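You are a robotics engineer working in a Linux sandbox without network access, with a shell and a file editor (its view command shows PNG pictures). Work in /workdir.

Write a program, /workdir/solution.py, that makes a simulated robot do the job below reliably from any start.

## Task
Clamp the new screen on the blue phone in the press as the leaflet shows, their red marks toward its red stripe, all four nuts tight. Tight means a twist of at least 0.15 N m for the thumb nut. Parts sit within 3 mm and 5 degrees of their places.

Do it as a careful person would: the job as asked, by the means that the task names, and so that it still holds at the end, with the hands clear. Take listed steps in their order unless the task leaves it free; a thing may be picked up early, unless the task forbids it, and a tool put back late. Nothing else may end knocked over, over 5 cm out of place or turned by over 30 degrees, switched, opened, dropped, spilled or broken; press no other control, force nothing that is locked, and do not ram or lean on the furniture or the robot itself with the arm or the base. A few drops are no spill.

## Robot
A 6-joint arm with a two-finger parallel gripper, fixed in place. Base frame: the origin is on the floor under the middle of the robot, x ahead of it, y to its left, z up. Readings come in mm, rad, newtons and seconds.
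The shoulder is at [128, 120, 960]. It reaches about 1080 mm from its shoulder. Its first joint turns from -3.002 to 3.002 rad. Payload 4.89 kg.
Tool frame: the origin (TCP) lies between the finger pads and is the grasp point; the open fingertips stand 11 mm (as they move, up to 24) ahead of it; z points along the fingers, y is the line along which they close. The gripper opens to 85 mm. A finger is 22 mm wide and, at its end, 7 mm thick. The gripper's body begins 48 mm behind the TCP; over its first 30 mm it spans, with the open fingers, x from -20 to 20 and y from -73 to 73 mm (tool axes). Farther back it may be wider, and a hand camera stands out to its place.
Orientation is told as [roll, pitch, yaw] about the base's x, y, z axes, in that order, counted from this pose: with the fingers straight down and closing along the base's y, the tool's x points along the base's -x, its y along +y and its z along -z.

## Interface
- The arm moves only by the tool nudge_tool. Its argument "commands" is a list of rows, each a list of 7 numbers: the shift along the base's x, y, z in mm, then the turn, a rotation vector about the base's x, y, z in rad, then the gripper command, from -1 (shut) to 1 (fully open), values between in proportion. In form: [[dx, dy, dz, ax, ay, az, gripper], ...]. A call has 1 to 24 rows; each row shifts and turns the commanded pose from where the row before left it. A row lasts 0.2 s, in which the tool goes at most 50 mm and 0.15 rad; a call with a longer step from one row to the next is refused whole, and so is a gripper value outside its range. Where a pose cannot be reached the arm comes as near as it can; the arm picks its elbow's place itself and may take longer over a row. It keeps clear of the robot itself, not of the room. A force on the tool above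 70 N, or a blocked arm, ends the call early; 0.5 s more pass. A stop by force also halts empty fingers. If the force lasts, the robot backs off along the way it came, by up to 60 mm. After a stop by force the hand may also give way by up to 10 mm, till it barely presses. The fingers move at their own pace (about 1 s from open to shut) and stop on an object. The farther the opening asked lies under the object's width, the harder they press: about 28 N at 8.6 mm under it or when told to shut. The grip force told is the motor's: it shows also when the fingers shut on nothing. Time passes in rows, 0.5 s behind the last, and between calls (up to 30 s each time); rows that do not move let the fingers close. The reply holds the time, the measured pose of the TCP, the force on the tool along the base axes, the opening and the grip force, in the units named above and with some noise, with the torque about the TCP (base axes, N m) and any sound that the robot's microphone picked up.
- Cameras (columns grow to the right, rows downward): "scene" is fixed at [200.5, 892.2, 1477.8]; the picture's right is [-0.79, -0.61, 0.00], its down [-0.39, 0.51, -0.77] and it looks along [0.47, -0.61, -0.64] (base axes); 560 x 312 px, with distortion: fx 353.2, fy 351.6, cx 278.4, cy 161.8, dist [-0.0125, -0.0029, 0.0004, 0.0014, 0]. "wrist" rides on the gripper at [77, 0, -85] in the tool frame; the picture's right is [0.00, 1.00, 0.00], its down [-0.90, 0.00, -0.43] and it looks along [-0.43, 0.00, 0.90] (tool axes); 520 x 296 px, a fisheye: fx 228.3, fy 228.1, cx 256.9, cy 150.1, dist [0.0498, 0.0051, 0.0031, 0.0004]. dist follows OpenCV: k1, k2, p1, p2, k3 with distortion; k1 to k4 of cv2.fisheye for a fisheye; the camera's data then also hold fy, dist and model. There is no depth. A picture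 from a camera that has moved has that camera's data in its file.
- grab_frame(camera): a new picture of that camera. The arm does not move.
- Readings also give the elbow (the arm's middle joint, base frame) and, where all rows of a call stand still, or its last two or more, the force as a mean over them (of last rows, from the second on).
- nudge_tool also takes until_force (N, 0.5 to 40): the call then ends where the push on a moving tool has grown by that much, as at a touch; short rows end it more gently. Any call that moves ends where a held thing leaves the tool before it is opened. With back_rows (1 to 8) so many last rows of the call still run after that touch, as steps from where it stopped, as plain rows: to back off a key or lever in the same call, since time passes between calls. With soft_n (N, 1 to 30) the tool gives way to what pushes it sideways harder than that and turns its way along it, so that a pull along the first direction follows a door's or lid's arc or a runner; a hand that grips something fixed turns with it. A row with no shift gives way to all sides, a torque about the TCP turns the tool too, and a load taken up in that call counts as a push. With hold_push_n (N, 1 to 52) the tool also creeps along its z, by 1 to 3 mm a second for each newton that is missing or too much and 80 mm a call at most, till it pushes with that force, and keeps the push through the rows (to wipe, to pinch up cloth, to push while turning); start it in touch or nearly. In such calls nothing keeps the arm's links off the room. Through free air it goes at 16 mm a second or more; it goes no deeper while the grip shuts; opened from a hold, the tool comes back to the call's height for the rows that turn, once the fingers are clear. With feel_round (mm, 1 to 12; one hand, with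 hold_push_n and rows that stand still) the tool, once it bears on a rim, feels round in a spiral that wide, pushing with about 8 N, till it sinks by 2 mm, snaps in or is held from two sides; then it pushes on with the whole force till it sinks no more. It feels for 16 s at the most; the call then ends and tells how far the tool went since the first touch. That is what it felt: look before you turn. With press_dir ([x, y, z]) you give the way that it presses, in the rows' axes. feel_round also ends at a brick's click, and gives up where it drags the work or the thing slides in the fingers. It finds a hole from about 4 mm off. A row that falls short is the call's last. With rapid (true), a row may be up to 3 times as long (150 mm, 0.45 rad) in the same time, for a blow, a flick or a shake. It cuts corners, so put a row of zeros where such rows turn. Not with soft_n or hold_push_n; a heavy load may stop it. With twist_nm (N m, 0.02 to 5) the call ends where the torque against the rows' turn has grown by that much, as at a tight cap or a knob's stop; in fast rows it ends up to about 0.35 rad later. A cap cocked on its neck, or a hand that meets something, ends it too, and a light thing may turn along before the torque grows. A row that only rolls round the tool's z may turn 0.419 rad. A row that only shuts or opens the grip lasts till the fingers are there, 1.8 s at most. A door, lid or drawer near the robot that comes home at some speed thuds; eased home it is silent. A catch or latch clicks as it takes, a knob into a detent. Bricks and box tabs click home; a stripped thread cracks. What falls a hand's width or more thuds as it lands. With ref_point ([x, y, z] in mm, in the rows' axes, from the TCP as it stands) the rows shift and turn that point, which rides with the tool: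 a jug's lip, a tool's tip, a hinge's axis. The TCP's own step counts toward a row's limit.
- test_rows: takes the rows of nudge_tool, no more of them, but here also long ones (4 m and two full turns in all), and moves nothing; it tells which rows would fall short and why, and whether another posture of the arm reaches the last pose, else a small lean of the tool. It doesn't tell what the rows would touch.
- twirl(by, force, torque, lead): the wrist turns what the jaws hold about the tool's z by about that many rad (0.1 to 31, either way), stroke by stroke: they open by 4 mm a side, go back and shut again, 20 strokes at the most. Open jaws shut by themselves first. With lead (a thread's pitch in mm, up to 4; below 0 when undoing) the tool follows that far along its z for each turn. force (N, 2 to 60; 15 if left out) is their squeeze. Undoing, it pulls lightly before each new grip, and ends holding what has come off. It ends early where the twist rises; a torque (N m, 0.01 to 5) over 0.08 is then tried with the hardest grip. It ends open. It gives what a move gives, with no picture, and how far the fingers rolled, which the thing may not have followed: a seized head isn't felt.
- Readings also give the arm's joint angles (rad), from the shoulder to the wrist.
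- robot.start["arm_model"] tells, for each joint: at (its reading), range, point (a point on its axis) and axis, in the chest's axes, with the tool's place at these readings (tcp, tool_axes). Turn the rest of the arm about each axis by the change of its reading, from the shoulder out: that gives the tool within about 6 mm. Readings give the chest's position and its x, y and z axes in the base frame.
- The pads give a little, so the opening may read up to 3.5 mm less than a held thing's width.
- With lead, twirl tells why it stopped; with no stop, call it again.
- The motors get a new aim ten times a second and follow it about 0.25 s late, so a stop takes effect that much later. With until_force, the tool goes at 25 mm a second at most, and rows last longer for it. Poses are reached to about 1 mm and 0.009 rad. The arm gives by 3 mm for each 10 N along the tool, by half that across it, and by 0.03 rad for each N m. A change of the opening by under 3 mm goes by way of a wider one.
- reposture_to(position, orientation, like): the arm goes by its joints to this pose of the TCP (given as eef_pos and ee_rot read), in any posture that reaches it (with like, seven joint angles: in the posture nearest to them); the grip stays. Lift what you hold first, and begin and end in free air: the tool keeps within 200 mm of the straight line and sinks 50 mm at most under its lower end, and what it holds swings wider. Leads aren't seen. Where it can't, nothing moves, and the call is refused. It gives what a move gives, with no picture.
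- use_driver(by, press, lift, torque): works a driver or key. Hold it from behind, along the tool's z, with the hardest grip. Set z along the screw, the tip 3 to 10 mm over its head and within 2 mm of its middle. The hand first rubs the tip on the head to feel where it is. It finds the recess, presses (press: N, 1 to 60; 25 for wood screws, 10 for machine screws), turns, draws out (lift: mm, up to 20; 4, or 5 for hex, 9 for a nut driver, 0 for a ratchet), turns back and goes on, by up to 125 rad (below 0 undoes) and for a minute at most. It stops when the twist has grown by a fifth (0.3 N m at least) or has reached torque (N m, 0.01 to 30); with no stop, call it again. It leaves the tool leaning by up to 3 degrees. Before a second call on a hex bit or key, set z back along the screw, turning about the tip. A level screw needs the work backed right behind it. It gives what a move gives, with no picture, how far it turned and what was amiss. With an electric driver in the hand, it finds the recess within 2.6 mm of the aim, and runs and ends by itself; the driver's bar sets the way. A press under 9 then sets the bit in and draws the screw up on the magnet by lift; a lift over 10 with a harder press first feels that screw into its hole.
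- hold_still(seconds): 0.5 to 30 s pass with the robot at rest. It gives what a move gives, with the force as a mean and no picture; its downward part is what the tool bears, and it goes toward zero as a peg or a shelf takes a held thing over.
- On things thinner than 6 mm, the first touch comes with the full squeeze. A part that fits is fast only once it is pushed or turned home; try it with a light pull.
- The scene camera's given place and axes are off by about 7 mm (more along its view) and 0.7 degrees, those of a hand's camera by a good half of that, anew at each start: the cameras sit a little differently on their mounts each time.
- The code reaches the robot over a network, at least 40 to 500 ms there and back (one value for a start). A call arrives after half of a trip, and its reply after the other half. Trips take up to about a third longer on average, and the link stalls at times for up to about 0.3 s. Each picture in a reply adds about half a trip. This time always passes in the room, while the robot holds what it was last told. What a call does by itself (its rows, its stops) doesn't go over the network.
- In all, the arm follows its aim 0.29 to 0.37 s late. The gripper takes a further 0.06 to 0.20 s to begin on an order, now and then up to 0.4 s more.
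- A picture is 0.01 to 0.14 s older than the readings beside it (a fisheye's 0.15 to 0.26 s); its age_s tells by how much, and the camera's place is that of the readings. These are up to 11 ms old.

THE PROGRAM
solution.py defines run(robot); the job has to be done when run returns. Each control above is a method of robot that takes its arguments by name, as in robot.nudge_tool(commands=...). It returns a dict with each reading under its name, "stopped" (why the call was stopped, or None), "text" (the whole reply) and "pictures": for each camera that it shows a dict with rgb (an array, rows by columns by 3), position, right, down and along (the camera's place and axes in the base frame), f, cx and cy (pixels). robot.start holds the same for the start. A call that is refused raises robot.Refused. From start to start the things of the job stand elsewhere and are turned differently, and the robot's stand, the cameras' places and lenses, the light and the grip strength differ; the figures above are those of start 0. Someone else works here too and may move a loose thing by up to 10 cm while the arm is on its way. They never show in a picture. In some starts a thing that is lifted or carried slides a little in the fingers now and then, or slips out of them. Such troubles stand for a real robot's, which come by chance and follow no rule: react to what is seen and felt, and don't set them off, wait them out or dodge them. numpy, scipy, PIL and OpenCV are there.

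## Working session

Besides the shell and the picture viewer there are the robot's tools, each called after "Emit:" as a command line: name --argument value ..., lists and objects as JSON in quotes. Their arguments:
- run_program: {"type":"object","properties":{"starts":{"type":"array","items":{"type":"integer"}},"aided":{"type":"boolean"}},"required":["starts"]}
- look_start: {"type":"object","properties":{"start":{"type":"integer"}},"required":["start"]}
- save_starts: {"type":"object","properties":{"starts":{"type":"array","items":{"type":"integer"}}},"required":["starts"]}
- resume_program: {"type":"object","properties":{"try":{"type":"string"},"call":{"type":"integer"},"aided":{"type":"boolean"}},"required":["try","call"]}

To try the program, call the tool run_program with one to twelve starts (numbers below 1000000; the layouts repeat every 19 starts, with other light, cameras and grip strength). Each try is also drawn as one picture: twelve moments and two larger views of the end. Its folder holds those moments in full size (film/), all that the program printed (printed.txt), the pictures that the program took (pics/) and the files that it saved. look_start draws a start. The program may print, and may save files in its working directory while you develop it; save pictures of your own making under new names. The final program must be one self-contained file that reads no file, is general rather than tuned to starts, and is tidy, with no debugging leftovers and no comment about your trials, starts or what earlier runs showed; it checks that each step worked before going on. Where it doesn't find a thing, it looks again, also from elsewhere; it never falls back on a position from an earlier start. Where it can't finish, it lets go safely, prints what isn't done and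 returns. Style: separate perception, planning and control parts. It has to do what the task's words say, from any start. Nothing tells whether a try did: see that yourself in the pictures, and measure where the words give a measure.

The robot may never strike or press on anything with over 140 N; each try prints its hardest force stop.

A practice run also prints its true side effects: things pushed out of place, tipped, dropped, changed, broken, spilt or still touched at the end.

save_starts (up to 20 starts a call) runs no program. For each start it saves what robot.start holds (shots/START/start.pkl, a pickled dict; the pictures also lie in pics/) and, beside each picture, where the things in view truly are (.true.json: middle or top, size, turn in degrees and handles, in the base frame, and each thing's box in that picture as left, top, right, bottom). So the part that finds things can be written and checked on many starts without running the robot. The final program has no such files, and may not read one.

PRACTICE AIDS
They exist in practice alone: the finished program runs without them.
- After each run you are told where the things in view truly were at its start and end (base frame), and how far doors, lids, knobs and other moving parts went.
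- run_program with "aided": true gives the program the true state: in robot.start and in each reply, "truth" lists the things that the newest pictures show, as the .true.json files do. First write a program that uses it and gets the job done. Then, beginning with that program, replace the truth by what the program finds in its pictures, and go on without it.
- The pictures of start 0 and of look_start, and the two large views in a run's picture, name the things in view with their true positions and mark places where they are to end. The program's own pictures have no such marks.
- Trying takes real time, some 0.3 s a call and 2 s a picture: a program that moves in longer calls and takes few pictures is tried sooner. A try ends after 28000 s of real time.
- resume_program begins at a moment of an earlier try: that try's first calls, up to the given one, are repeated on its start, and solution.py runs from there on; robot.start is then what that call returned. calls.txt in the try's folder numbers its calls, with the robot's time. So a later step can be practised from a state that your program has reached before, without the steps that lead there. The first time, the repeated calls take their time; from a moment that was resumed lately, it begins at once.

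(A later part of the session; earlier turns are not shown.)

```bash
cd /workdir && cat src/c_view.py src/d_search.py
```

```text
# ======================================================================================
# Perception: cameras and edge fitting
# ======================================================================================


class View:
    """One picture with its camera. A hand camera's view also knows what the fingers hide."""

    def __init__(self, picture, hand=None, gap=None):
        self.rgb = picture["rgb"].astype(np.float32)
        self.focal = np.array([picture["f"], picture.get("fy", picture["f"])])
        self.centre = np.array([picture["cx"], picture["cy"]])
        self.dist = np.array(picture.get("dist", np.zeros(5)), float)
        self.fisheye = picture.get("model") == "fisheye"
        axes = np.array([picture["right"], picture["down"], picture["along"]]).T
        self.told = np.eye(4)
        self.told[:3, :3] = Rotation.from_matrix(axes).as_matrix()
        self.told[:3, 3] = picture["position"]
        self.hand, self.gap = hand, gap
        self.set_mount(np.zeros(6))

    def set_mount(self, mount):
        """Correct the told camera pose by the camera's offset on its mount."""
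        self.pose = self.told @ twist(mount)
        self.clear = np.zeros(self.rgb.shape[:2], np.uint8)
        self.clear[3:-3, 3:-3] = 1
        if self.hand is None:
            return
        self.clear &= cv2.circle(np.zeros_like(self.clear), self.centre.astype(int), int(1.1 * self.focal[0]), 1, -1)
        hidden = np.zeros_like(self.clear)
        for solid in finger_solids(self.gap) + [PALM]:
            pixels = self.project(transform(self.hand, fill_in(solid, 20)))
            cv2.fillConvexPoly(hidden, cv2.convexHull(np.round(pixels).astype(np.int32)), 1)
        margin = 5 if np.any(mount) else 25
        self.clear[cv2.dilate(hidden, np.ones((margin, margin), np.uint8)) > 0] = 0

    def project(self, points):
        local = (np.asarray(points, float) - place_of(self.pose)) @ self.pose[:3, :3]
        k = self.dist
        if self.fisheye:
            radius = np.hypot(local[..., 0], local[..., 1]) + 1e-9
            angle = np.arctan2(radius, local[..., 2])
            square = angle * angle
            scale = angle * (1 + square * (k[0] + square * (k[1] + square * (k[2] + square * k[3])))) / radius
            flat = local[..., :2] * scale[..., None]
        else:
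            flat = local[..., :2] / np.maximum(local[..., 2:], 1e-3)
            square = np.minimum((flat ** 2).sum(-1, keepdims=True), 2.0)
            flat = flat * (1 + square * (k[0] + square * k[1]))
        return flat * self.focal + self.centre

    def sees(self, pixels):
        """Which of the pixels lie in the picture and aren't hidden by the fingers."""
        cols = np.clip(np.round(pixels[..., 0]), 0, self.clear.shape[1] - 1).astype(int)
        rows = np.clip(np.round(pixels[..., 1]), 0, self.clear.shape[0] - 1).astype(int)
        return self.clear[rows, cols] > 0

    def sample(self, pixels):
        pixels = pixels.astype(np.float32)
        return cv2.remap(self.rgb, pixels[..., 0], pixels[..., 1], cv2.INTER_CUBIC,
                         borderMode=cv2.BORDER_REPLICATE)

    def colours(self, points):
        """Colours at those of the points that are in sight."""
        pixels = self.project(points)
        return self.sample(pixels[None])[0][self.sees(pixels)]


def outline_points(view, kind, pose):
    """Points along a part's outlines as this view sees them.

    Returns, for each edge that shows, the edge with its points and tangents in the part's frame.
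    """
    to_camera = inverse(view.pose) @ pose

    def flatten(points):
        local = transform(to_camera, points)
        return local[:, :2] / np.maximum(local[:, 2:], 1.0) * view.focal[0]

    eye = place_of(inverse(to_camera))
    edges = [edge for edge in kind.edges
             if edge.solid or edge.facing * (eye[2] - edge.corners[0, 2]) > 0.25 * np.linalg.norm(eye)]
    hulls = []
    for edge in edges:
        flat = flatten(edge.corners).astype(np.float32)
        order = cv2.convexHull(flat, returnPoints=False).ravel()
        hulls.append((edge.corners[order], flat[order]))
    found = []
    for edge, (corners, flat) in zip(edges, hulls):
        spans = np.roll(corners, -1, axis=0) - corners
        lengths = np.linalg.norm(view.project(transform(pose, corners + spans))
                                 - view.project(transform(pose, corners)), axis=1)
        counts = np.clip((lengths / 2.5).astype(int), 1, 40)
        side = np.repeat(np.arange(len(corners)), counts)
        shares = np.concatenate([(np.arange(count) + 1) / (count + 1) for count in counts])
        points = corners[side] + shares[:, None] * spans[side]
        keep = lengths[side] > 0.3
        for other, (_, around) in zip(edges, hulls):
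            if other is not edge and edge.solid and other.solid:
                along = np.roll(around, -1, axis=0) - around
                along /= np.linalg.norm(along, axis=1, keepdims=True) + 1e-9
                offset = flatten(points)[:, None] - around
                keep &= (along[:, 0] * offset[..., 1] - along[:, 1] * offset[..., 0]).min(1) < 0.05
        tangents = spans[side] / (np.linalg.norm(spans[side], axis=1, keepdims=True) + 1e-9)
        found.append((edge, points[keep], tangents[keep]))
    return found


@dataclass
class Matches:
    """Outline points of one part paired with the edges that one view shows next to them."""
    view: View
    points: np.ndarray
    pixels: np.ndarray
    normals: np.ndarray
    strength: np.ndarray
    edge_index: np.ndarray
    share_seen: float

    def errors(self, pose):
        return ((self.view.project(transform(pose, self.points)) - self.pixels) * self.normals).sum(1)

    def rates(self, pose, pivot):
        """How the errors change as the part shifts along and turns about the pivot's axes."""
        points = transform(pose, self.points)
        moved = self.view.project(points[:, None] + 0.01 * pivot[:3, :3].T) - self.view.project(points)[:, None]
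        shift = (moved * self.normals[:, None]).sum(2) / 0.01
        return np.c_[shift, np.cross(transform(inverse(pivot), points), shift)]


def match_edges(view, kind, pose, reach):
    """Search up to reach pixels across a part's outlines for the edges in the picture."""
    step = 0.25
    offsets = np.arange(-reach - 2, reach + 2 + step / 2, step)
    nearness = np.exp(-0.5 * (offsets / (1.2 * reach)) ** 2) * (np.abs(offsets) <= reach)
    columns, total = [], 0
    for index, (edge, points, tangents) in enumerate(outline_points(view, kind, pose)):
        total += len(points)
        pixels = view.project(transform(pose, points))
        along = view.project(transform(pose, points + 0.1 * tangents)) - pixels
        normals = along[:, ::-1] * [1, -1] / (np.linalg.norm(along, axis=1, keepdims=True) + 1e-9)
        seen = view.sees(pixels) & view.sees(pixels + 2 * normals) & view.sees(pixels - 2 * normals)
        if not seen.any():
            continue
        points, pixels, normals = points[seen], pixels[seen], normals[seen]
        probes = pixels[:, None] + offsets[None, :, None] * normals[:, None]
        profiles = view.sample(probes) @ np.array(edge.mixes, np.float32).T
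        slopes = gaussian_filter1d(profiles, 0.7 / step, axis=1, order=1, mode="nearest") / step
        response = -edge.sign * slopes[..., 0] if edge.sign else np.linalg.norm(slopes, axis=2)
        peaks = (response >= np.roll(response, 1, 1)) & (response >= np.roll(response, -1, 1))
        score = np.maximum(response, 0) * peaks * nearness * view.sees(probes)
        best = np.clip(score.argmax(1), 1, len(offsets) - 2)
        rows = np.arange(len(best))
        before, peak, after = (response[rows, best + shift] for shift in (-1, 0, 1))
        shift = np.clip(0.5 * (after - before) / np.maximum(2 * peak - before - after, 1e-6), -1, 1)
        found = pixels + (offsets[best] + shift * step)[:, None] * normals
        columns.append((points, found, normals, peak * (score[rows, best] > 0), np.full(len(best), index)))
    if not columns:
        return None
    joined = [np.concatenate(column) for column in zip(*columns)]
    return Matches(view, *joined, share_seen=len(joined[0]) / total)


@dataclass(eq=False)
class Thing:
    """A part at a pose, with how well the pictures bore that pose out, and its seat once it is mounted."""
    kind: Kind
    pose: np.ndarray
    support: float = 0.0
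    share_seen: float = 0.0
    seat: Seat = None
    resting: bool = True

    @property
    def merit(self):
        """A pose in which it would rest on a level is likelier than one that needs a prop."""
        return self.support - 0.08 * (not self.resting)

    @property
    def middle(self):
        return self.pose @ frame(z=self.kind.size[2] / 2)

    @property
    def block(self):
        return Block(self.pose, self.kind.size)

    @property
    def upright(self):
        return tilt_of(self.pose) < 0.1


ON_BENCH = (30, 30, 0, 0, 0, 1)
ANY_HEIGHT = (30, 30, 30, 0, 0, 1)
ANY_POSE = (30, 30, 30, 0.3, 0.3, 1)
IN_FINGERS = (2, 0.5, 1, 0, 0.05, 0.02)
MOUNT_SPREAD = (5, 5, 9, 0.01, 0.01, 0.01)
BLUR_SPREAD = 0.3
WEAKEST_EDGE = 2.5
FAIR_SUPPORT, GOOD_SUPPORT = 0.6, 0.7


def fit(things, views, spread=ON_BENCH, reaches=(6, 3, 2), axes=None, mount=None):
    """Move the things until their outlines lie on the edges in the views.

    spread tells how far a thing may be off along and about each of its axes (or the given
    axes); 0 fixes that freedom. With mount, the camera's offset is fitted too, and returned.
    Each thing's seventh unknown is the amount by which blur swells its outline.
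    """
    first = [thing.pose for thing in things]
    pivots = [pose if axes is None else at_place(axes, place_of(pose)) for pose in first]
    scale = np.concatenate([(*spread[:5], spread[5] * bool(thing.kind.period), BLUR_SPREAD) for thing in things]
                           + [np.multiply(MOUNT_SPREAD, mount is not None)])
    state = np.r_[np.zeros(7 * len(things)), np.zeros(6) if mount is None else mount]
    free = scale > 0
    pairs = []
    for reach in reaches:
        pairs = [(index, match) for index, thing in enumerate(things) for view in views
                 if (match := match_edges(view, thing.kind, thing.pose, reach))]
        for slack in np.linspace(reach / 2, max(0.35, reach / 6), 5):
            normal = np.diag(0.25 / np.where(free, scale, 1) ** 2)
            pull = normal @ state
            for index, match in pairs:
                own = slice(7 * index, 7 * index + 7)
                pose = things[index].pose
                errors = match.errors(pose) + state[own][6]
                rates = np.zeros((len(errors), len(state)))
                rates[:, own] = np.c_[match.rates(pose, at_place(pivots[index], place_of(pose))), np.ones(len(errors))]
                if mount is not None:
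                    rates[:, -6:] = -match.rates(pose, match.view.pose)
                weights = np.clip(match.strength / 10, 0, 1) ** 2 * (match.strength > WEAKEST_EDGE)
                weighted = rates.T * weights / (1 + (errors / slack) ** 2)
                normal, pull = normal + weighted @ rates, pull + weighted @ errors
            state[free] -= np.linalg.solve(normal[np.ix_(free, free)], pull[free])
            for index, thing in enumerate(things):
                change = twist(state[7 * index:7 * index + 6])
                thing.pose = pivots[index] @ change @ inverse(pivots[index]) @ first[index]
            for view in views if mount is not None else ():
                view.set_mount(state[-6:])
    for index, thing in enumerate(things):
        own = [match for owner, match in pairs if owner == index]
        good = [(np.abs(match.errors(thing.pose) + state[7 * index + 6]) < 1) & (match.strength > WEAKEST_EDGE)
                for match in own]
        thing.support = float(np.concatenate(good).mean()) if own else 0.0
        thing.share_seen = max((match.share_seen for match in own), default=0.0)
    return None if mount is None else state[-6:]


# ======================================================================================
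# Perception: searching for the things
# ======================================================================================

LAYER = 4.0


def level_grid(low, high, z, cell):
    """Points of a level rectangle, indexed by x and y."""
    xs, ys = np.meshgrid(np.arange(low[0], high[0], cell), np.arange(low[1], high[1], cell), indexing="ij")
    return np.dstack([xs, ys, np.full_like(xs, z)])


def top_view(view, grid):
    """The picture as if it were painted on the grid, and which cells it covers."""
    pixels = view.project(grid)
    ahead = (grid - place_of(view.pose)) @ view.pose[:3, 2] > 0
    return view.sample(pixels), view.sees(pixels) & ahead


def spot_pad(view, z):
    """Where the yellow pad on its teal mat would be if it lay at this height, or None."""
    cell = 4.0
    grid = level_grid((100, -1100), (1300, 1100), z, cell)
    rgb, seen = top_view(view, grid)
    count, labels = cv2.connectedComponents((is_yellow(rgb) & seen).astype(np.uint8))
    teal, best, best_score = is_teal(rgb) & seen, None, 0.1
    for label in range(1, count):
        blob = labels == label
        size = blob.sum() * cell ** 2 / (PAD.size[0] * PAD.size[1])
        if 0.3 < size < 3:
            around = (cv2.dilate(blob.astype(np.uint8), np.ones((11, 11), np.uint8)) > 0) & ~blob
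            score = teal[around].mean() * min(size, 1 / size)
            if score > best_score:
                best, best_score = grid[blob].mean(0), score
    return best


def edge_field(views, grid, mixes, sign):
    """Outward direction and sureness of the edges that the views agree on in the grid's plane.

    The numbers are complex. With sign 0, edges of either sign count and the angles are doubled.
    """
    total, weights = np.zeros(grid.shape[:2], np.complex64), 1e-9
    for view in views:
        rgb, seen = top_view(view, grid)
        planes = cv2.GaussianBlur(rgb, (0, 0), 0.8) @ np.array(mixes, np.float32).T
        slopes = np.gradient(planes, axis=0) + 1j * np.gradient(planes, axis=1)
        if sign:
            sureness = -sign * slopes[..., 0] / (np.abs(slopes[..., 0]) + WEAKEST_EDGE)
        else:
            sureness = (slopes ** 2).sum(-1) / ((np.abs(slopes) ** 2).sum(-1) + WEAKEST_EDGE ** 2)
        sight = place_of(view.pose) - grid
        weight = np.abs(sight[..., 2]) ** 3 / (sight ** 2).sum(-1) ** 2
        weight *= cv2.erode(seen.astype(np.uint8), np.ones((3, 3)))
        total, weights = total + weight * sureness, weights + weight
    return (total / weights).astype(np.complex64)


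def template(kind, attitude):
    """A part's outlines from straight above, in level layers.

    Yields the mixes, sign and height of each piece with its points, its normals (both as complex
    numbers) and its weight. A solid's top may be lighter or darker than its sides, so its sign is left open.
    """
    overhead = View(dict(rgb=np.zeros((1, 1, 3)), f=1e5 / kind.size[0], cx=0, cy=0,
                         position=(0, 0, 1000), right=(1, 0, 0), down=(0, -1, 0), along=(0, 0, -1)))
    outlines = outline_points(overhead, kind, attitude)
    total = sum(np.sqrt(len(points)) for _, points, _ in outlines)
    for edge, points, tangents in outlines:
        points = transform(attitude, points)
        normals = 1j * np.exp(1j * np.angle(tangents @ attitude[:3, :3].T @ [1, 1j, 0]))
        layers = np.round(points[:, 2] / LAYER) * LAYER
        for z in np.unique(layers):
            yield ((edge.mixes, 0 if edge.solid else edge.sign, z), points[layers == z] @ [1, 1j, 0],
                   normals[layers == z], 1 / (total * np.sqrt(len(points))))


class Matcher:
    """Slides a kind's outlines over the edges that the views show within a rectangle."""

    def __init__(self, kind, views, low, high):
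        self.kind, self.views, self.spectra = kind, views, {}
        self.cell = float(np.clip(kind.size[0] / 45, 1.25, 3))
        margin = 0.6 * kind.size[0]
        self.grid = level_grid(np.subtract(low, margin), np.add(high, margin), 0, self.cell)
        self.outside = ((self.grid[..., :2] < low) | (self.grid[..., :2] > high)).any(-1)
        self.shape = [cv2.getOptimalDFTSize(size) for size in self.outside.shape]

    def spectrum(self, mixes, sign, z):
        key = mixes, sign, round(z)
        if key not in self.spectra:
            self.spectra[key] = fft2(edge_field(self.views, self.grid + (0, 0, z), mixes, sign), self.shape)
        return self.spectra[key]

    def kernels(self, pieces, yaw):
        kernels = {key: np.zeros(self.shape, np.complex64) for key, *_ in pieces}
        for key, points, normals, weight in pieces:
            cells = np.round(points * np.exp(1j * yaw) / self.cell)
            np.add.at(kernels[key], (cells.real.astype(int), cells.imag.astype(int)),
                      weight * (normals * np.exp(1j * yaw)) ** (1 if key[1] else 2))
        return {key: fft2(kernel).conj() for key, kernel in kernels.items()}

    def likely_poses(self, heights, angles=(0, 0)):
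        """Yields scores and poses, the best first, for the part lying at these angles at one of the heights."""
        attitude = self.kind.lying(angles)
        period = FULL_TURN if abs(attitude[2, 2]) < 0.99 else self.kind.period
        tried = list(itertools.product(np.arange(0, period or 1e-3, 3.0 * self.cell / self.kind.size[0]), heights))
        pieces = list(template(self.kind, attitude))
        best, chosen = np.full(self.outside.shape, -1.0), np.zeros(self.outside.shape, int)
        for index, (yaw, height) in enumerate(tried):
            if height == heights[0]:
                kernels = self.kernels(pieces, yaw)
            score = ifft2(sum(self.spectrum(mixes, sign, z + height) * kernel for (mixes, sign, z), kernel in kernels.items()))
            score = score.real[:best.shape[0], :best.shape[1]]
            chosen[score > best], best = index, np.maximum(best, score)
        best[self.outside] = -1
        while best.max() > -1:
            peak = np.unravel_index(best.argmax(), best.shape)
            yaw, height = tried[chosen[peak]]
            yield float(best[peak]), frame(*self.grid[peak][:2], height, yaw) @ attitude
            best[np.linalg.norm(self.grid - self.grid[peak], axis=-1) < 0.8 * self.kind.size[1]] = -1


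def best_match(kind, views, middle, half):
    """The score and pose of the best match for a level part within a square round a point."""
    return next(Matcher(kind, views, middle[:2] - half, middle[:2] + half).likely_poses([middle[2]]))


def best_views(views, pose, count=5):
    """The views that show a place from nearest and most nearly from above."""
    place = place_of(pose)

    def merit(view):
        sight = place_of(view.pose) - place
        return view.sees(view.project(place + box((-9, 9), (-9, 9), (9,)))).mean() * sight[2] / (sight @ sight)

    return sorted((view for view in views if merit(view) > 0), key=merit, reverse=True)[:count]


def find_leaflet(views, press):
    """The foot of the leaflet behind the press: the views agree on its print only in its true plane."""
    def face(foot, half_width, cell):
        sheet = level_grid((15, -half_width), (130, half_width), 0, cell)
        return edge_field(views, transform(foot @ frame(pitch=LEAFLET_LEAN - np.pi / 2), sheet), BRIGHT, 1)

    def agreement(foot):
        return (np.abs(face(foot, 180, 3)) ** 2).mean()

    foot = press @ frame(PRESS.size[0] / 2 + 60, 0, -PRESS.size[2])
    for changes in ([frame(x) for x in range(-60, 100, 4)], [frame(yaw=yaw / 100) for yaw in range(-16, 17, 2)],
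                    [frame(x) for x in range(-6, 7)], [frame(yaw=yaw / 200) for yaw in range(-3, 4)]):
        foot = max((foot @ change for change in changes), key=agreement)
    cell, span = 2, round(LEAFLET_SIZE[0] / 2)
    sides = np.abs(face(foot, LEAFLET_SIZE[0] / 2 + 100, cell).imag.mean(0))
    shifts = np.arange(-100, 100, cell)
    return foot @ frame(y=shifts[np.argmax(sides[:-span] * sides[span:] * np.exp(-0.5 * (shifts / 50) ** 2))])


def sight_line_at(view, point, z):
    """Where the camera's line of sight through a point has the height z."""
    eye = place_of(view.pose)
    return eye + (point - eye) * (z - eye[2]) / (point[2] - eye[2])


def find_press(views, spotter, spot):
    """The press and the pad beside it, given a spot that lay in line with the pad in one view."""
    matches = [best_match(PAD, views, sight_line_at(spotter, spot, z), 60) for z in np.arange(-150, 150, 10) + spot[2]]
    pad = max(matches, key=lambda match: match[0])[1]
    score, press = best_match(PRESS, views, place_of(pad), 320)
    things = [Thing(PRESS, press), Thing(PAD, pad)]
    fit(things, views, ANY_HEIGHT)
    return things if score > 0.5 and all(has_colour(thing, views) for thing in things) else None


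def calibrate(views, landmarks):
    """The hand camera's offset on its mount, from how the landmarks show in views from all sides."""
    return fit(landmarks, views, ANY_HEIGHT, (16, 11, 7, 4, 2, 2), mount=np.zeros(6))


def has_colour(thing, views):
    """Whether a thing has its kind's colours; glare may spoil them in most of the views."""
    def shows(test, patch):
        samples = [view.colours(transform(thing.pose, patch)) for view in views]
        votes = [test(np.median(colours, axis=0)) for colours in samples if len(colours)]
        return bool(votes) and np.mean(votes) > 0.3

    return all(shows(*colour) for colour in thing.kind.colours)


def measure(kind, pose, views, levels):
    """The thing near a pose. Unless the views say otherwise it rests on one of the levels, a function of its pose."""
    free = Thing(kind, pose, resting=False)
    fit([free], views, ANY_POSE, (8, 5, 3, 2))
    options = [free]
    for start, attitude, z in itertools.product((free.pose, pose), map(kind.lying, kind.rests), levels(free.middle)):
        under = start @ inverse(attitude)
        if abs(z - under[2, 3]) < 9 and tilt_of(under) < 0.3:
            thing = Thing(kind, frame(*sight_line_at(views[0], place_of(under), z), yaw_of(under)) @ attitude)
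            fit([thing], views, ON_BENCH, (4, 2), axes=np.eye(4))
            if start is free.pose and abs(z - under[2, 3]) < 2 and tilt_of(under) < 0.035:
                return thing
            options.append(thing)
    return max(options, key=lambda thing: thing.merit)


def track(thing, view):
    """The thing as a close view shows it, or None if it isn't there."""
    seen = replace(thing)
    fit([seen], [view], ON_BENCH, (6, 3, 2), axes=np.eye(4))
    return seen if seen.support > FAIR_SUPPORT and seen.share_seen > 0.3 else None


def find_in_hand(kind, view, in_hand):
    """A held part's pose in the hand frame. The pads centre it, but it may have slid or swung between them."""
    sags, swings, tries = (0, -4), (0, 0.12, -0.12), []
    if kind is WASHER:
        kind, sags, swings = replace(kind, edges=kind.edges[:1]), (0,), (0,)
    for slide, sag, swing in itertools.product((0, 4, -4), sags, swings):
        thing = Thing(kind, view.hand @ at_place(frame(pitch=swing) @ in_hand, place_of(in_hand) + [slide, 0, sag]))
        fit([thing], [view], IN_FINGERS, (4, 2), axes=view.hand)
        tries.append((thing.support - (0.06 if tries else 0), thing))
        if tries[0][0] > 0.85:
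            break
    best = max(tries, key=lambda entry: entry[0])[1]
    seen = inverse(view.hand) @ best.pose
    return replace(best, pose=at_place(seen, place_of(seen) * [1, 0, 1]))
```

```bash
cd /workdir && cat src/e_scene.py src/g_plan.py
```

```text
WORK_AREA = (280, 350)
FALL_HEIGHTS = np.array([0, 4, 12, 20, 28, 36, 44, 52])


def floor_block(pose, size):
    """A block that stands on a pose and goes on deep under it."""
    return Block(raised(pose, -100), np.add(size, (0, 0, 100)))


class Scene:
    """What is known of the bench: the press, the leaflet, the mats and the parts."""

    def __init__(self, press, leaflet):
        self.press, self.leaflet = press, leaflet
        self.bench = press[2, 3] - PRESS.size[2]
        foot = at_height(press, self.bench)
        self.floors = [floor_block(foot, (3000, 3000, 0)), floor_block(foot, PRESS.size)]
        self.things, self.homes, self.risers = [], [], []

    def levels(self, pose):
        """The heights at which a part can lie here: on what is under it, or on risers as high as the press."""
        under = [floor.top for floor in self.floors if floor.distances(place_of(at_height(pose, floor.top))) < 0.1]
        return {round(max(under, default=self.bench), 2), round(self.press[2, 3], 2)}

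    def loose(self, kind):
        return [thing for thing in self.things if thing.kind is kind and thing.seat is None]

    def vacant(self, seats):
        return [seat for seat in seats if all(thing.seat is not seat for thing in self.things)]

    def lacks(self, seats):
        """Whether fewer loose parts are known than these seats still need."""
        return len(self.loose(seats[0].kind)) < len(self.vacant(seats))

    def sits_in(self, thing, seat):
        miss = inverse(self.press @ seat.pose) @ thing.pose
        miss = raised(miss, -np.clip(miss[2, 3], 0, seat.rest))
        askew = abs(wrap(yaw_of(miss), thing.kind.period)) if thing.kind.period else 0.0
        return np.abs(place_of(miss)).max() < 2.1 and max(askew, tilt_of(miss)) < 0.085

    def is_taken(self, thing):
        """Whether the leaflet, or a known part with the same outline, is in a thing's place."""
        behind, aside, _ = place_of(inverse(self.leaflet) @ thing.middle)
        alike = [other for other in self.things
                 if other.kind is thing.kind or other.seat is None and other.kind.size[:2] == thing.kind.size[:2]]
        return (behind > 0 and abs(aside) < LEAFLET_SIZE[0] / 2
                or any(apart(other.middle, thing.middle) < thing.kind.size[1] / 2 for other in alike))

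    def could_hold(self, thing):
        """Whether a thing could lie so: in a free place, and not sunk into what is under it."""
        body = transform(thing.pose, thing.kind.body)
        return not (self.is_taken(thing) or any(floor.distances(body).min() < -3 for floor in self.floors)
                    or any(other.block.distances(place_of(thing.middle)) < -0.7 for other in self.things))

    def mount(self, seat):
        self.things.append(Thing(seat.kind, self.press @ seat.pose, seat=seat))

    def note_put_down(self, thing):
        """Add a part that the hand has set down; it settles level."""
        z = min(self.levels(thing.pose), key=lambda level: abs(level - thing.pose[2, 3]))
        self.things.append(Thing(thing.kind, frame(*thing.pose[:2, 3], z, yaw_of(thing.pose))))

    def examine(self, kind, pose, views, levels=None):
        """The part that the views clearly show near a pose, or None."""
        near = best_views(views, pose)
        thing = near and measure(kind, pose, near, levels or self.levels)
        return thing if thing and thing.support > FAIR_SUPPORT and has_colour(thing, near) else None

    def candidates(self, seats, views, area, heights, attitudes):
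        """The things that may be one more part for these seats, the likeliest first.

        They are looked for within the area's corners, at these heights over the bench and in these attitudes.
        """
        if not self.lacks(seats):
            return []
        kind, found = seats[0].kind, []
        matcher = Matcher(kind, views, *np.clip(area, self.press[:2, 3] - WORK_AREA, self.press[:2, 3] + WORK_AREA))
        for angles in attitudes:
            matches = itertools.takewhile(lambda match: match[0] > 0.25, matcher.likely_poses(self.bench + heights, angles))
            poses = (pose for _, pose in matches if not self.is_taken(Thing(kind, pose)))
            found += [self.examine(kind, pose, views) for pose in itertools.islice(poses, len(seats) + 8)]
        found = sorted((thing for thing in found if thing and self.could_hold(thing)), key=lambda thing: -thing.merit)
        return [thing for index, thing in enumerate(found)
                if all(apart(thing.middle, other.middle) > kind.size[1] / 2 for other in found[:index])]

    def add(self, things, seats):
        for thing in things:
            if self.lacks(seats) and thing.support > GOOD_SUPPORT and self.could_hold(thing):
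                self.things.append(thing)

    def fallen(self, seats, views, places, margin):
        """Candidates for a part that may have fallen anyhow within a margin round some places."""
        kind, places = seats[0].kind, np.array(places)[:, :2]
        highest = max(PRESS.size[2] + seats[0].pose[2, 3] + seats[0].entry, 30)
        return self.candidates(seats, views, (places.min(0) - margin, places.max(0) + margin),
                               FALL_HEIGHTS[FALL_HEIGHTS < highest], kind.rests + kind.leans)

    def find_laid_out(self, views):
        """Find the parts that lie level on the bench or on risers."""
        for seats in STEPS:
            usual_first = (0, PRESS.size[2]) if seats[0].kind in (STOP, BAR, NUT) else (PRESS.size[2], 0)
            for height in usual_first:
                things = self.candidates(seats, views, ([-np.inf], [np.inf]), np.array([height]), [(0, 0)])
                self.add([thing for thing in things if thing.upright], seats)

    def note_layout(self):
        """Remember where the parts lay at first, and so where the mats and their risers are."""
        self.homes = [replace(thing) for thing in self.things]
        slabs, washers = ([at_height(home.pose, self.bench) for home in self.homes if home.kind.size[:2] == kind.size[:2]
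                           and abs(home.pose[2, 3] - self.press[2, 3]) < 3] for kind in (PAD, WASHER))
        if len(washers) > 1:
            row = place_of(washers[0]) - place_of(max(washers, key=lambda pose: apart(pose, washers[0])))
            washers = [frame(*place_of(pose), np.arctan2(row[1], row[0])) for pose in washers]
        self.risers = ([Block(pose @ frame(x), SLAB_RISER) for pose in slabs for x in SLAB_RISER_PLACES]
                       + [Block(pose, WASHER_RISER) for pose in washers])
        for poses, size in ((slabs, SLAB_MAT), (washers, WASHER_MAT)):
            if len(poses) > 2:
                places = transform(inverse(poses[0]), [place_of(pose) for pose in poses])
                self.floors.append(floor_block(poses[0] @ frame(*(places.min(0) + places.max(0)) / 2), size))

    def review(self, views, seats):
        """Note the parts that have got into these seats, and keep those loose ones that still rest in their places."""
        known = [thing for thing in self.things if thing.seat is None and thing.upright]
        self.things = [thing for thing in self.things if thing.seat is not None]
        for seat in self.vacant(seats):
            goal = self.press @ seat.pose
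            seen = self.examine(seat.kind, goal, views, lambda _: {goal[2, 3], goal[2, 3] + seat.rest})
            if seen and self.sits_in(seen, seat):
                self.mount(seat)
        for thing in known:
            seen = self.examine(thing.kind, thing.pose, views)
            if seen and seen.upright and seen.support > GOOD_SUPPORT and self.could_hold(seen):
                self.things.append(seen)


# ======================================================================================
# Planning
# ======================================================================================

PLAY = 8.0
PITCHES = (0, 7, -7, 13, -13, 19, -19, 25, -25, 31, -31)
HOVER = 45.0
LEAST_CLEARANCE = 1.2
GOOD_CLEARANCE = 6.0
TRAVEL_CLEARANCE = 10.0
TURNING_ROOM = 125.0
PUT_ASIDE_COST = 150.0
RETRY_COST = 60.0
IMPOSSIBLE = 1e4
# How far the hand can lean close to the bench, in degrees; at negative pitches the camera comes down.
LEAST_PITCH, MOST_PITCH, MOST_ROLL = -33, 54, 45
RESCUE_PITCHES = (0, 11, -11, 22, -22, 33, -33, 44, 54)
# How far the fingertips reach past the points that they pinch, and the cost of so small a hold.
BITES = ((9, 0), (6, 5), (4, 20), (2.5, 40))
TOUCH_DOWN = 4.0
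DRAG = 30.0
# Pitches of the shut fingers, in degrees, and where along the hand's x their tips then press.
DRAG_CONTACTS = ((0, 0), (0, 9), (0, -9), (25, 11), (-25, -11), (45, 11))


class Reach:
    """Which hand poses the arm reaches, from the lengths of its links."""

    def __init__(self, start):
        model = start["arm_model"]
        base, shoulder, _, elbow, wrist, bend, flange = np.array(model["point"])
        lateral = np.array(model["axis"][1])
        self.base = base + start["chest position"]
        self.length = sum(np.linalg.norm(np.cross(link, lateral)) for link in (elbow - shoulder, wrist - elbow))
        self.offset = (bend - base) @ lateral
        self.wrist_link = (bend - flange) @ model["axis"][5]
        self.hand_length = (model["tcp"] - bend) @ model["axis"][6]
        self.wrist_range = model["range"][6][1]

    def wrist_centre(self, hand):
        return transform(hand, (0, 0, self.hand_length)) - self.base

    def bearing(self, hand):
        """The angle of the first joint."""
        centre = self.wrist_centre(hand)
        return np.arctan2(centre[1], centre[0]) - np.arcsin(self.offset / np.linalg.norm(centre[:2]))

    def wound_yaw(self, hand):
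        """The hand's yaw, counted the way that the last joint has to turn."""
        return self.bearing(hand) + wrap(yaw_of(hand) - self.bearing(hand))

    def covers(self, hand):
        """Whether the arm gets there with its forearm's end well above the hand."""
        bearing = self.bearing(hand)
        lateral = np.array([-np.sin(bearing), np.cos(bearing), 0])
        outward = np.cross(lateral, hand[:3, 2])
        outward /= np.linalg.norm(outward)
        forearm_end = self.wrist_centre(hand) - self.offset * lateral - self.wrist_link * outward
        return (np.linalg.norm(forearm_end) < self.length - 12 and forearm_end[2] + self.base[2] > hand[2, 3] + 100
                and abs(wrap(yaw_of(hand) - bearing)) < self.wrist_range - 0.15)

    def pulled_in(self, hand):
        """The pose, moved toward the robot as far as is needed to reach it."""
        inward = (self.base - place_of(hand)) * [1, 1, 0]
        poses = (frame(*share * inward) @ hand for share in np.arange(0, 0.5, 0.01))
        return next((pose for pose in poses if self.covers(pose)), hand)

    def between(self, start, end, step, turn_step=0.12):
        """Evenly spaced poses from one pose to another."""
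        ends = np.array([[*place_of(pose), self.wound_yaw(pose),
                          *Rotation.from_matrix(pose[:3, :3]).as_euler("xyz")[1::-1]] for pose in (start, end)])
        change = ends[1] - ends[0]
        count = int(np.ceil(max(np.linalg.norm(change[:3]) / step, np.abs(change[3:]).sum() / turn_step, 1)))
        return [frame(*values) for values in np.linspace(*ends, count + 1)]


def walls(scene):
    """Blocks that the hand has to go round: the leaflet, and the wall behind it with its sill."""
    width, height = LEAFLET_SIZE
    leaning = scene.leaflet @ frame(pitch=LEAFLET_LEAN) @ frame(100, width / 2 - 4, -80)
    return [Block(leaning, (200, 2 * width, height + 85)),
            *(Block(scene.leaflet @ frame(depth + 100, 0, z), (200, 2000, 1000)) for depth, z in BACK_ROOM)]


def clutter(scene, without=None):
    """Blocks that the hand can go over: the bench, the mats, the press and the parts."""
    return [*scene.floors, *scene.risers,
            *(Block(scene.press @ peg, PEG_SIZE) for peg in PEGS),
            *(Block(scene.press @ frame(x, y), STUD_SIZE) for x, y in STUDS),
            *(thing.block for thing in scene.things if thing is not without)]


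def obstacles(scene, without=None):
    return walls(scene) + clutter(scene, without)


@lru_cache
def hand_points(*gaps):
    """Points that outline the hand with its fingers at each of these gaps."""
    points = np.vstack([fill_in(solid, 4) for gap in gaps for solid in finger_solids(gap)]
                       + [fill_in(solid, 10) for solid in UPPER_HAND + [PALM]])
    return points[np.unique(np.round(points / 3), axis=0, return_index=True)[1]]


@lru_cache
def part_points(kind):
    return fill_in(prism(rectangle(*kind.size[:2]), 0, kind.size[2]), 5)


def clearance(hand, points, blocks, enough=25.0):
    """The least distance from points that ride with the hand to the blocks."""
    points = transform(hand, points)
    least = enough
    for block in blocks:
        if block.distances(place_of(hand)) < 140 + max(block.top - hand[2, 3], 0):
            low = points[points[:, 2] < block.top + least]
            least = block.distances(low).min(initial=least)
    return least


def above(blocks, z):
    return [block for block in blocks if block.top > z + 1]


def clearance_cost(hand, width, underside, blocks):
    """The cost of closing or opening the fingers round a part here; what lies under the part doesn't count."""
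    room = GOOD_CLEARANCE
    for back in (0, HOVER):
        room = clearance(backed(hand, back), hand_points(width, width + PLAY), above(blocks, underside + back), room)
        if room < LEAST_CLEARANCE:
            return IMPOSSIBLE
    return 3 * (GOOD_CLEARANCE - room)


def yaw_cost(hand):
    """The camera does best on the robot's side."""
    return 1.5 * abs(yaw_of(hand))


@dataclass
class Grasp:
    """The hand's pose in a part's frame, and the part's pose in the hand once the pads have squared it."""
    hand: np.ndarray
    in_hand: np.ndarray
    width: float
    cost: float


def overhang(kind, in_hand):
    """How far the fingertips reach below a held part."""
    half = kind.size[1] / 2
    tips = box((-11, 11), (-half - 7, half + 7), (-fingertip(2 * half),))
    return -transform(inverse(in_hand), tips)[:, 2].min()


def closing_turns(kind):
    """The turns about a part's z at which the fingers close across its width."""
    count = {STOP: 4, WASHER: 24, NUT: 24}.get(kind, 2)
    return np.arange(count) * FULL_TURN / count


@lru_cache
def grasps_of(kind):
    """All the ways to hold an upright part of a kind, the plainest first."""
    width, grasps = kind.size[1], []
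    for turn, tip, shift, pitch, roll in itertools.product(closing_turns(kind), kind.tips, kind.shifts, PITCHES, kind.rolls):
        cost = abs(pitch) + 4 * abs(roll) + abs(shift) + 3 * (tip - kind.tips[0])
        pitch, roll = np.radians([pitch, roll])
        if kind is STOP:
            shift += STOP_HOLE * (np.cos(turn) + np.sin(turn))
        height = tip + 11 * abs(np.sin(pitch)) + ((width + PLAY) / 2 + 7) * abs(np.sin(roll))
        at_tips = frame(yaw=turn) @ frame(shift, 0, height, 0, pitch)
        sunk = frame(z=fingertip(width) - width / 2 * abs(np.sin(roll)))
        hand = at_tips @ frame(roll=roll) @ frame(z=fingertip(width))
        grasps.append(Grasp(hand, inverse(at_tips @ sunk), width, cost))
    return sorted(grasps, key=lambda grasp: grasp.cost)


def righting(in_hand):
    """The hand's attitude that holds a part most nearly upright, of those that it can take close to the bench."""
    pitch, roll = np.meshgrid(np.arange(LEAST_PITCH, MOST_PITCH + 1), np.arange(-MOST_ROLL, MOST_ROLL + 1))
    possible = np.hypot(pitch / np.where(pitch < 0, LEAST_PITCH, MOST_PITCH), roll / MOST_ROLL) <= 1
    pitch, roll = np.radians(pitch[possible]), np.radians(roll[possible])
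    best = np.argmax(np.c_[-np.sin(pitch), np.cos(pitch) * np.sin(roll), np.cos(pitch) * np.cos(roll)] @ in_hand[:3, 2])
    return frame(pitch=pitch[best], roll=roll[best])


def pinches(kind):
    """Yields the lines along which a part can be pinched: direction, length and the middles of parallel lines."""
    length, width, height = kind.size
    core = {STOP: (STOP_HOLE, STOP_HOLE, 8), NUT: (0, 0, 11)}.get(kind, (0, 0, height / 2))
    along = np.arange(-48, 49, 12) if length > OPEN else [0]
    across = (0, 20, -20) if width > 40 else [0]
    for turn in closing_turns(kind)[::1 if kind.period else 2]:
        direction = frame(yaw=turn)[:3, 1]
        yield direction, width, box(along, [0], [0]) + core - (direction @ core) * direction
    for sign in (1, -1):
        yield np.array([0, 0, sign]), height, box(along, across, [height / 2]) + (*core[:2], 0)


def rescue_grasps(thing):
    """Ways to take a part however it lies, those first that hold it best and let the hand set it most upright."""
    grasps = []
    for direction, width, middles in pinches(thing.kind):
        line = thing.pose[:3, :3] @ direction
        yaw, slope = np.arctan2(-line[0], line[1]), np.degrees(np.arcsin(np.clip(line[2], -1, 1)))
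        rolls = {np.sign(slope) * max(abs(slope) - askew, 0) for askew in (0, 10, 20, 30)}
        for roll, pitch in itertools.product([roll for roll in rolls if abs(roll) <= MOST_ROLL], RESCUE_PITCHES):
            square, turned = (inverse(thing.pose) @ frame(yaw=yaw, roll=np.radians(angle)) @ frame(pitch=np.radians(pitch))
                              for angle in (slope, roll))
            askew = abs(slope - roll)
            left = np.degrees(tilt_of(righting(inverse(square)) @ inverse(square)))
            for middle, slide, (bite, risk) in itertools.product(middles, (0, 7, -7), BITES):
                depth = frame(slide, 0, fingertip(width) - bite)
                hand = at_place(turned, middle) @ raised(depth, -width / 2 * np.sin(np.radians(askew)))
                cost = risk + 1.5 * askew + abs(slide) + 0.4 * (abs(pitch) + abs(slope) + abs(middle[0])) + max(left - 10, 0)
                grasps.append(Grasp(hand, inverse(at_place(square, middle) @ depth), width, cost))
    return sorted(grasps, key=lambda grasp: grasp.cost)


def alike_poses(kind, pose):
    """The poses in which a part looks just as in this one."""
    return [pose @ frame(yaw=turn) for turn in np.arange(0, FULL_TURN - 0.01, kind.period or FULL_TURN / 12)]


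class Planner:
    """Chooses parts, grasps, places to let go and ways between them."""

    def __init__(self, scene, reach):
        self.scene, self.reach = scene, reach
        self.tried = []

    def visit_cost(self, hand, width, underside, blocks):
        """The cost of coming down to a hand pose round a part."""
        if not (self.reach.covers(hand) and self.reach.covers(backed(hand, HOVER + 15))):
            return IMPOSSIBLE
        return clearance_cost(hand, width, underside, blocks) + yaw_cost(hand)

    def retry_cost(self, hand):
        """The cost of closing the fingers where they have closed before."""
        def tips(pose):
            return transform(pose, (0, 0, -20))

        return RETRY_COST * sum(np.linalg.norm(tips(hand) - tips(other)) < 7 and abs(hand[:3, 1] @ other[:3, 1]) > 0.94
                                for other in self.tried)

    def seating_cost(self, kind, in_hand, goal, blocks=None):
        """The cost of bringing a held part to a pose in the press. A nut has to be held on the hand's axis."""
        if kind is NUT and (tilt_of(in_hand) > 0.07 or np.linalg.norm(in_hand[:2, 3]) > 1.6):
            return IMPOSSIBLE
        return self.visit_cost(goal @ inverse(in_hand), kind.size[1], goal[2, 3], blocks or obstacles(self.scene))

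    def seating(self, in_hand, seat, blocks=None):
        """The least cost of putting a held part in its seat, with the part's pose there."""
        def least_cost(goal):
            return yaw_cost(goal @ inverse(in_hand))

        best = IMPOSSIBLE, None
        for goal in sorted(alike_poses(seat.kind, self.scene.press @ seat.pose), key=least_cost):
            if least_cost(goal) < best[0]:
                cost = self.seating_cost(seat.kind, in_hand, goal, blocks)
                best = (cost, goal) if cost < best[0] else best
        return best

    def best_grasps(self, thing, seats):
        """For each seat the cheapest grasp with its cost, which includes setting the part down once on the way."""
        blocks = obstacles(self.scene, without=thing)
        best = [(IMPOSSIBLE, None)] * len(seats)
        for grasp in grasps_of(thing.kind):
            if grasp.cost >= max(entry[0] for entry in best):
                break
            hand = thing.pose @ grasp.hand
            picking = grasp.cost + self.retry_cost(hand) + self.visit_cost(hand, grasp.width, thing.pose[2, 3], blocks)
            for index, seat in enumerate(seats):
                if picking < best[index][0]:
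                    cost = picking + min(self.seating(grasp.in_hand, seat, blocks)[0], PUT_ASIDE_COST)
                    if cost < best[index][0]:
                        best[index] = cost, grasp
        return best

    def mounting_move(self, things, seats):
        """The upright part that is easiest to mount, with its grasp and its seat, or None."""
        options = [self.best_grasps(thing, seats) for thing in things]
        pairs = zip(*linear_sum_assignment([[entry[0] for entry in row] for row in options]))
        row, column = min(pairs, key=lambda pair: options[pair[0]][pair[1]][0])
        grasp = options[row][column][1]
        return grasp and (things[row], grasp, seats[column])

    def rescuing_move(self, thing):
        """The part with a grasp that takes it from where it has fallen, and no seat; or None."""
        blocks, least, best = obstacles(self.scene, without=thing), IMPOSSIBLE, None
        for grasp in rescue_grasps(thing):
            if grasp.cost >= least:
                break
            hand = thing.pose @ grasp.hand
            cost = grasp.cost + self.retry_cost(hand)
            if cost < least:
                cost += self.visit_cost(backed(hand, TOUCH_DOWN), grasp.width, -np.inf, blocks)
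            if cost < least and clearance(hand, hand_points(grasp.width + 20), [thing.block]) > 0:
                least, best = cost, grasp
        return best and (thing, best, None)

    def next_move(self, seats):
        """The part to take next with its grasp and its seat, or None. Parts that are in the way come first."""
        things = self.scene.loose(seats[0].kind)
        on_press = [thing for thing in things if self.scene.floors[1].distances(place_of(thing.pose) * (1, 1, 0)
                                                                               + (0, 0, self.scene.bench)) < 0]
        for group in ([thing for thing in things if not thing.upright], on_press, things):
            upright = [thing for thing in group if thing.upright]
            move = (upright and self.mounting_move(upright, seats)) or next(filter(None, map(self.rescuing_move, group)), None)
            if move:
                return move
        return None

    def dragging(self, thing):
        """The hand poses between which shut fingers, pressed on a part, draw it into the open; or None."""
        body = transform(thing.pose, thing.kind.body)
        blocks = above(obstacles(self.scene, without=thing), body[:, 2].min() + 1)
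        top, turns = place_of(raised(thing.middle, thing.kind.size[2] / 2)), np.radians(np.arange(-180, 180, 30))

        def is_free(hand):
            return self.visit_cost(hand, 0, -np.inf, blocks) < IMPOSSIBLE

        hands = list(filter(is_free, (frame(*top, yaw, np.radians(pitch)) @ frame(-contact, 0, fingertip(0))
                                      for pitch, contact in DRAG_CONTACTS for yaw in sorted(turns, key=abs))))
        options = []
        for way in (DRAG * frame(yaw=turn)[:3, 0] for turn in turns):
            rooms = [clearance(frame(*share * way), body, blocks) for share in np.linspace(0, 1, 5)]
            hand = next((hand for hand in hands if is_free(frame(*way / 2) @ hand) and is_free(frame(*way) @ hand)), None)
            if hand is not None and min(rooms) > min(rooms[0], 0) - 1:
                end = frame(*way) @ hand
                options.append((self.retry_cost(end) + 0.2 * apart(end, self.scene.press) - sum(rooms), (hand, end)))
        return min(options, key=lambda option: option[0], default=(0, None))[1]

    def free_places(self, kind, on_risers):
        """Poses where a part can lie: on the risers for parts of its size, then among the parts' places on the bench."""
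        scene = self.scene
        risers = [home.pose for home in scene.homes if on_risers and home.kind.size[:2] == kind.size[:2]
                  and home.pose[2, 3] > scene.bench + 6]
        on_bench = np.array([home.pose[:2, 3] for home in scene.homes if home.pose[2, 3] < scene.bench + 6]
                            + [scene.press[:2, 3]], np.float32)
        area = cv2.convexHull(on_bench)
        spots = [frame(*point, yaw) for point in level_grid(on_bench.min(0), on_bench.max(0), scene.bench, 10).reshape(-1, 3)
                 if cv2.pointPolygonTest(area, point[:2].tolist(), True) > 0 for yaw in (0, np.pi / 2)]
        middle = scene.press @ frame(-120, -110)
        return sorted(risers, key=lambda pose: pose[0, 3]) + sorted(spots, key=lambda pose: apart(pose, middle))

    def putting_aside(self, held, width):
        """The hand pose that sets a held part down, as upright as it can, where it can be taken afresh; or None."""
        kind, blocks = held.kind, obstacles(self.scene)
        lying = righting(held.pose) @ held.pose
        lying = kind.laid(frame(yaw=-yaw_of(lying)) @ lying)
        places = self.free_places(kind, on_risers=tilt_of(lying) < 0.2)
        for room, place in itertools.product((22, 14, 7), places):
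            if clearance(place, part_points(kind), above(blocks, place[2, 3])) > room:
                turns = [place, place @ frame(yaw=np.pi)] if kind.period else alike_poses(kind, place)
                hands = [pose @ lying @ inverse(held.pose) for pose in turns]
                costs = [self.visit_cost(hand, width, place[2, 3], blocks) for hand in hands]
                if min(costs) < IMPOSSIBLE and self.reach.covers(frame(*place_of(place) + (0, 0, 80))):
                    return hands[np.argmin(costs)]
        return None

    def close_poses(self, thing):
        """Hand poses for a close look at a thing."""
        blocks = obstacles(self.scene)
        poses = map(self.reach.pulled_in, circling_poses(place_of(thing.middle), 90)[::2])
        return [pose for pose in poses if clearance(pose, hand_points(OPEN), blocks) > TRAVEL_CLEARANCE]

    def headroom(self, pose, points):
        """How far the hand has to rise from a pose to be clear of the press and the parts."""
        blocks = clutter(self.scene)
        return next((lift for lift in range(0, 150, 6) if clearance(
            raised(pose, lift), points, blocks, TRAVEL_CLEARANCE) >= TRAVEL_CLEARANCE), 150)

    def hop(self, start, end, points, step):
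        """Three legs of poses: up from the start, over all that lies between, and down to the end."""
        poses = self.reach.between(start, end, step)
        needs = np.array([self.headroom(pose, points) for pose in poses])
        index = np.arange(len(poses))
        lifts = (needs - 12 * np.maximum(np.abs(index[:, None] - index) - 1, 0)).max(1)
        lifts = np.minimum(np.maximum.accumulate(lifts), np.maximum.accumulate(lifts[::-1])[::-1])
        poses = [raised(pose, lift) for pose, lift in zip(poses, lifts)]
        return [self.reach.between(start, poses[0], step), poses, self.reach.between(poses[-1], end, step)]

    def drawn_back(self, pose, points):
        """The pose, moved straight back from the leaflet to where the hand is free to turn."""
        leaflet = self.scene.leaflet
        depth = max(place_of(inverse(leaflet) @ pose)[0] + TURNING_ROOM, 0)
        pose = frame(*-depth * leaflet[:3, 0]) @ pose
        return raised(pose, self.headroom(pose, points))

    def route(self, start, end, points, step):
        """The legs of a way for the hand, whose outline the points give."""
        legs, blocks = self.hop(start, end, points, step), walls(self.scene)
        if not all(self.reach.covers(pose) and clearance(pose, points, blocks) > TRAVEL_CLEARANCE for pose in legs[1]):
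            stations = [start, self.drawn_back(start, points), self.drawn_back(end, points), end]
            legs = [leg for pair in zip(stations, stations[1:]) for leg in self.hop(*pair, points, step)]
        return [leg[1:] for leg in legs if not np.allclose(leg[0], leg[-1])]


def survey_poses(middle, yaw=0.0):
    """Hand poses from which the camera sees the whole work area round a point."""
    spots = [(-100, 230), (10, 170), (10, 0), (-110, 40), (-110, -140), (20, -150), (60, -300), (-100, -310)]
    return [frame(middle[0] + x, middle[1] + y, middle[2] + 190, yaw) for x, y in spots]


def circling_poses(middle, distance=120):
    """Hand poses from which the camera sees a point closely from many sides."""
    sides = [(-90, 0, 0), (-90, -25, 0), (0, 0, 25), (0, 0, 0), (0, 0, -25), (90, -25, 0), (90, 0, 0), (150, 0, 0)]
    return [frame(*middle, 0, pitch, roll) @ frame(yaw=yaw) @ frame(25, 0, distance) for yaw, pitch, roll in np.radians(sides)]
```

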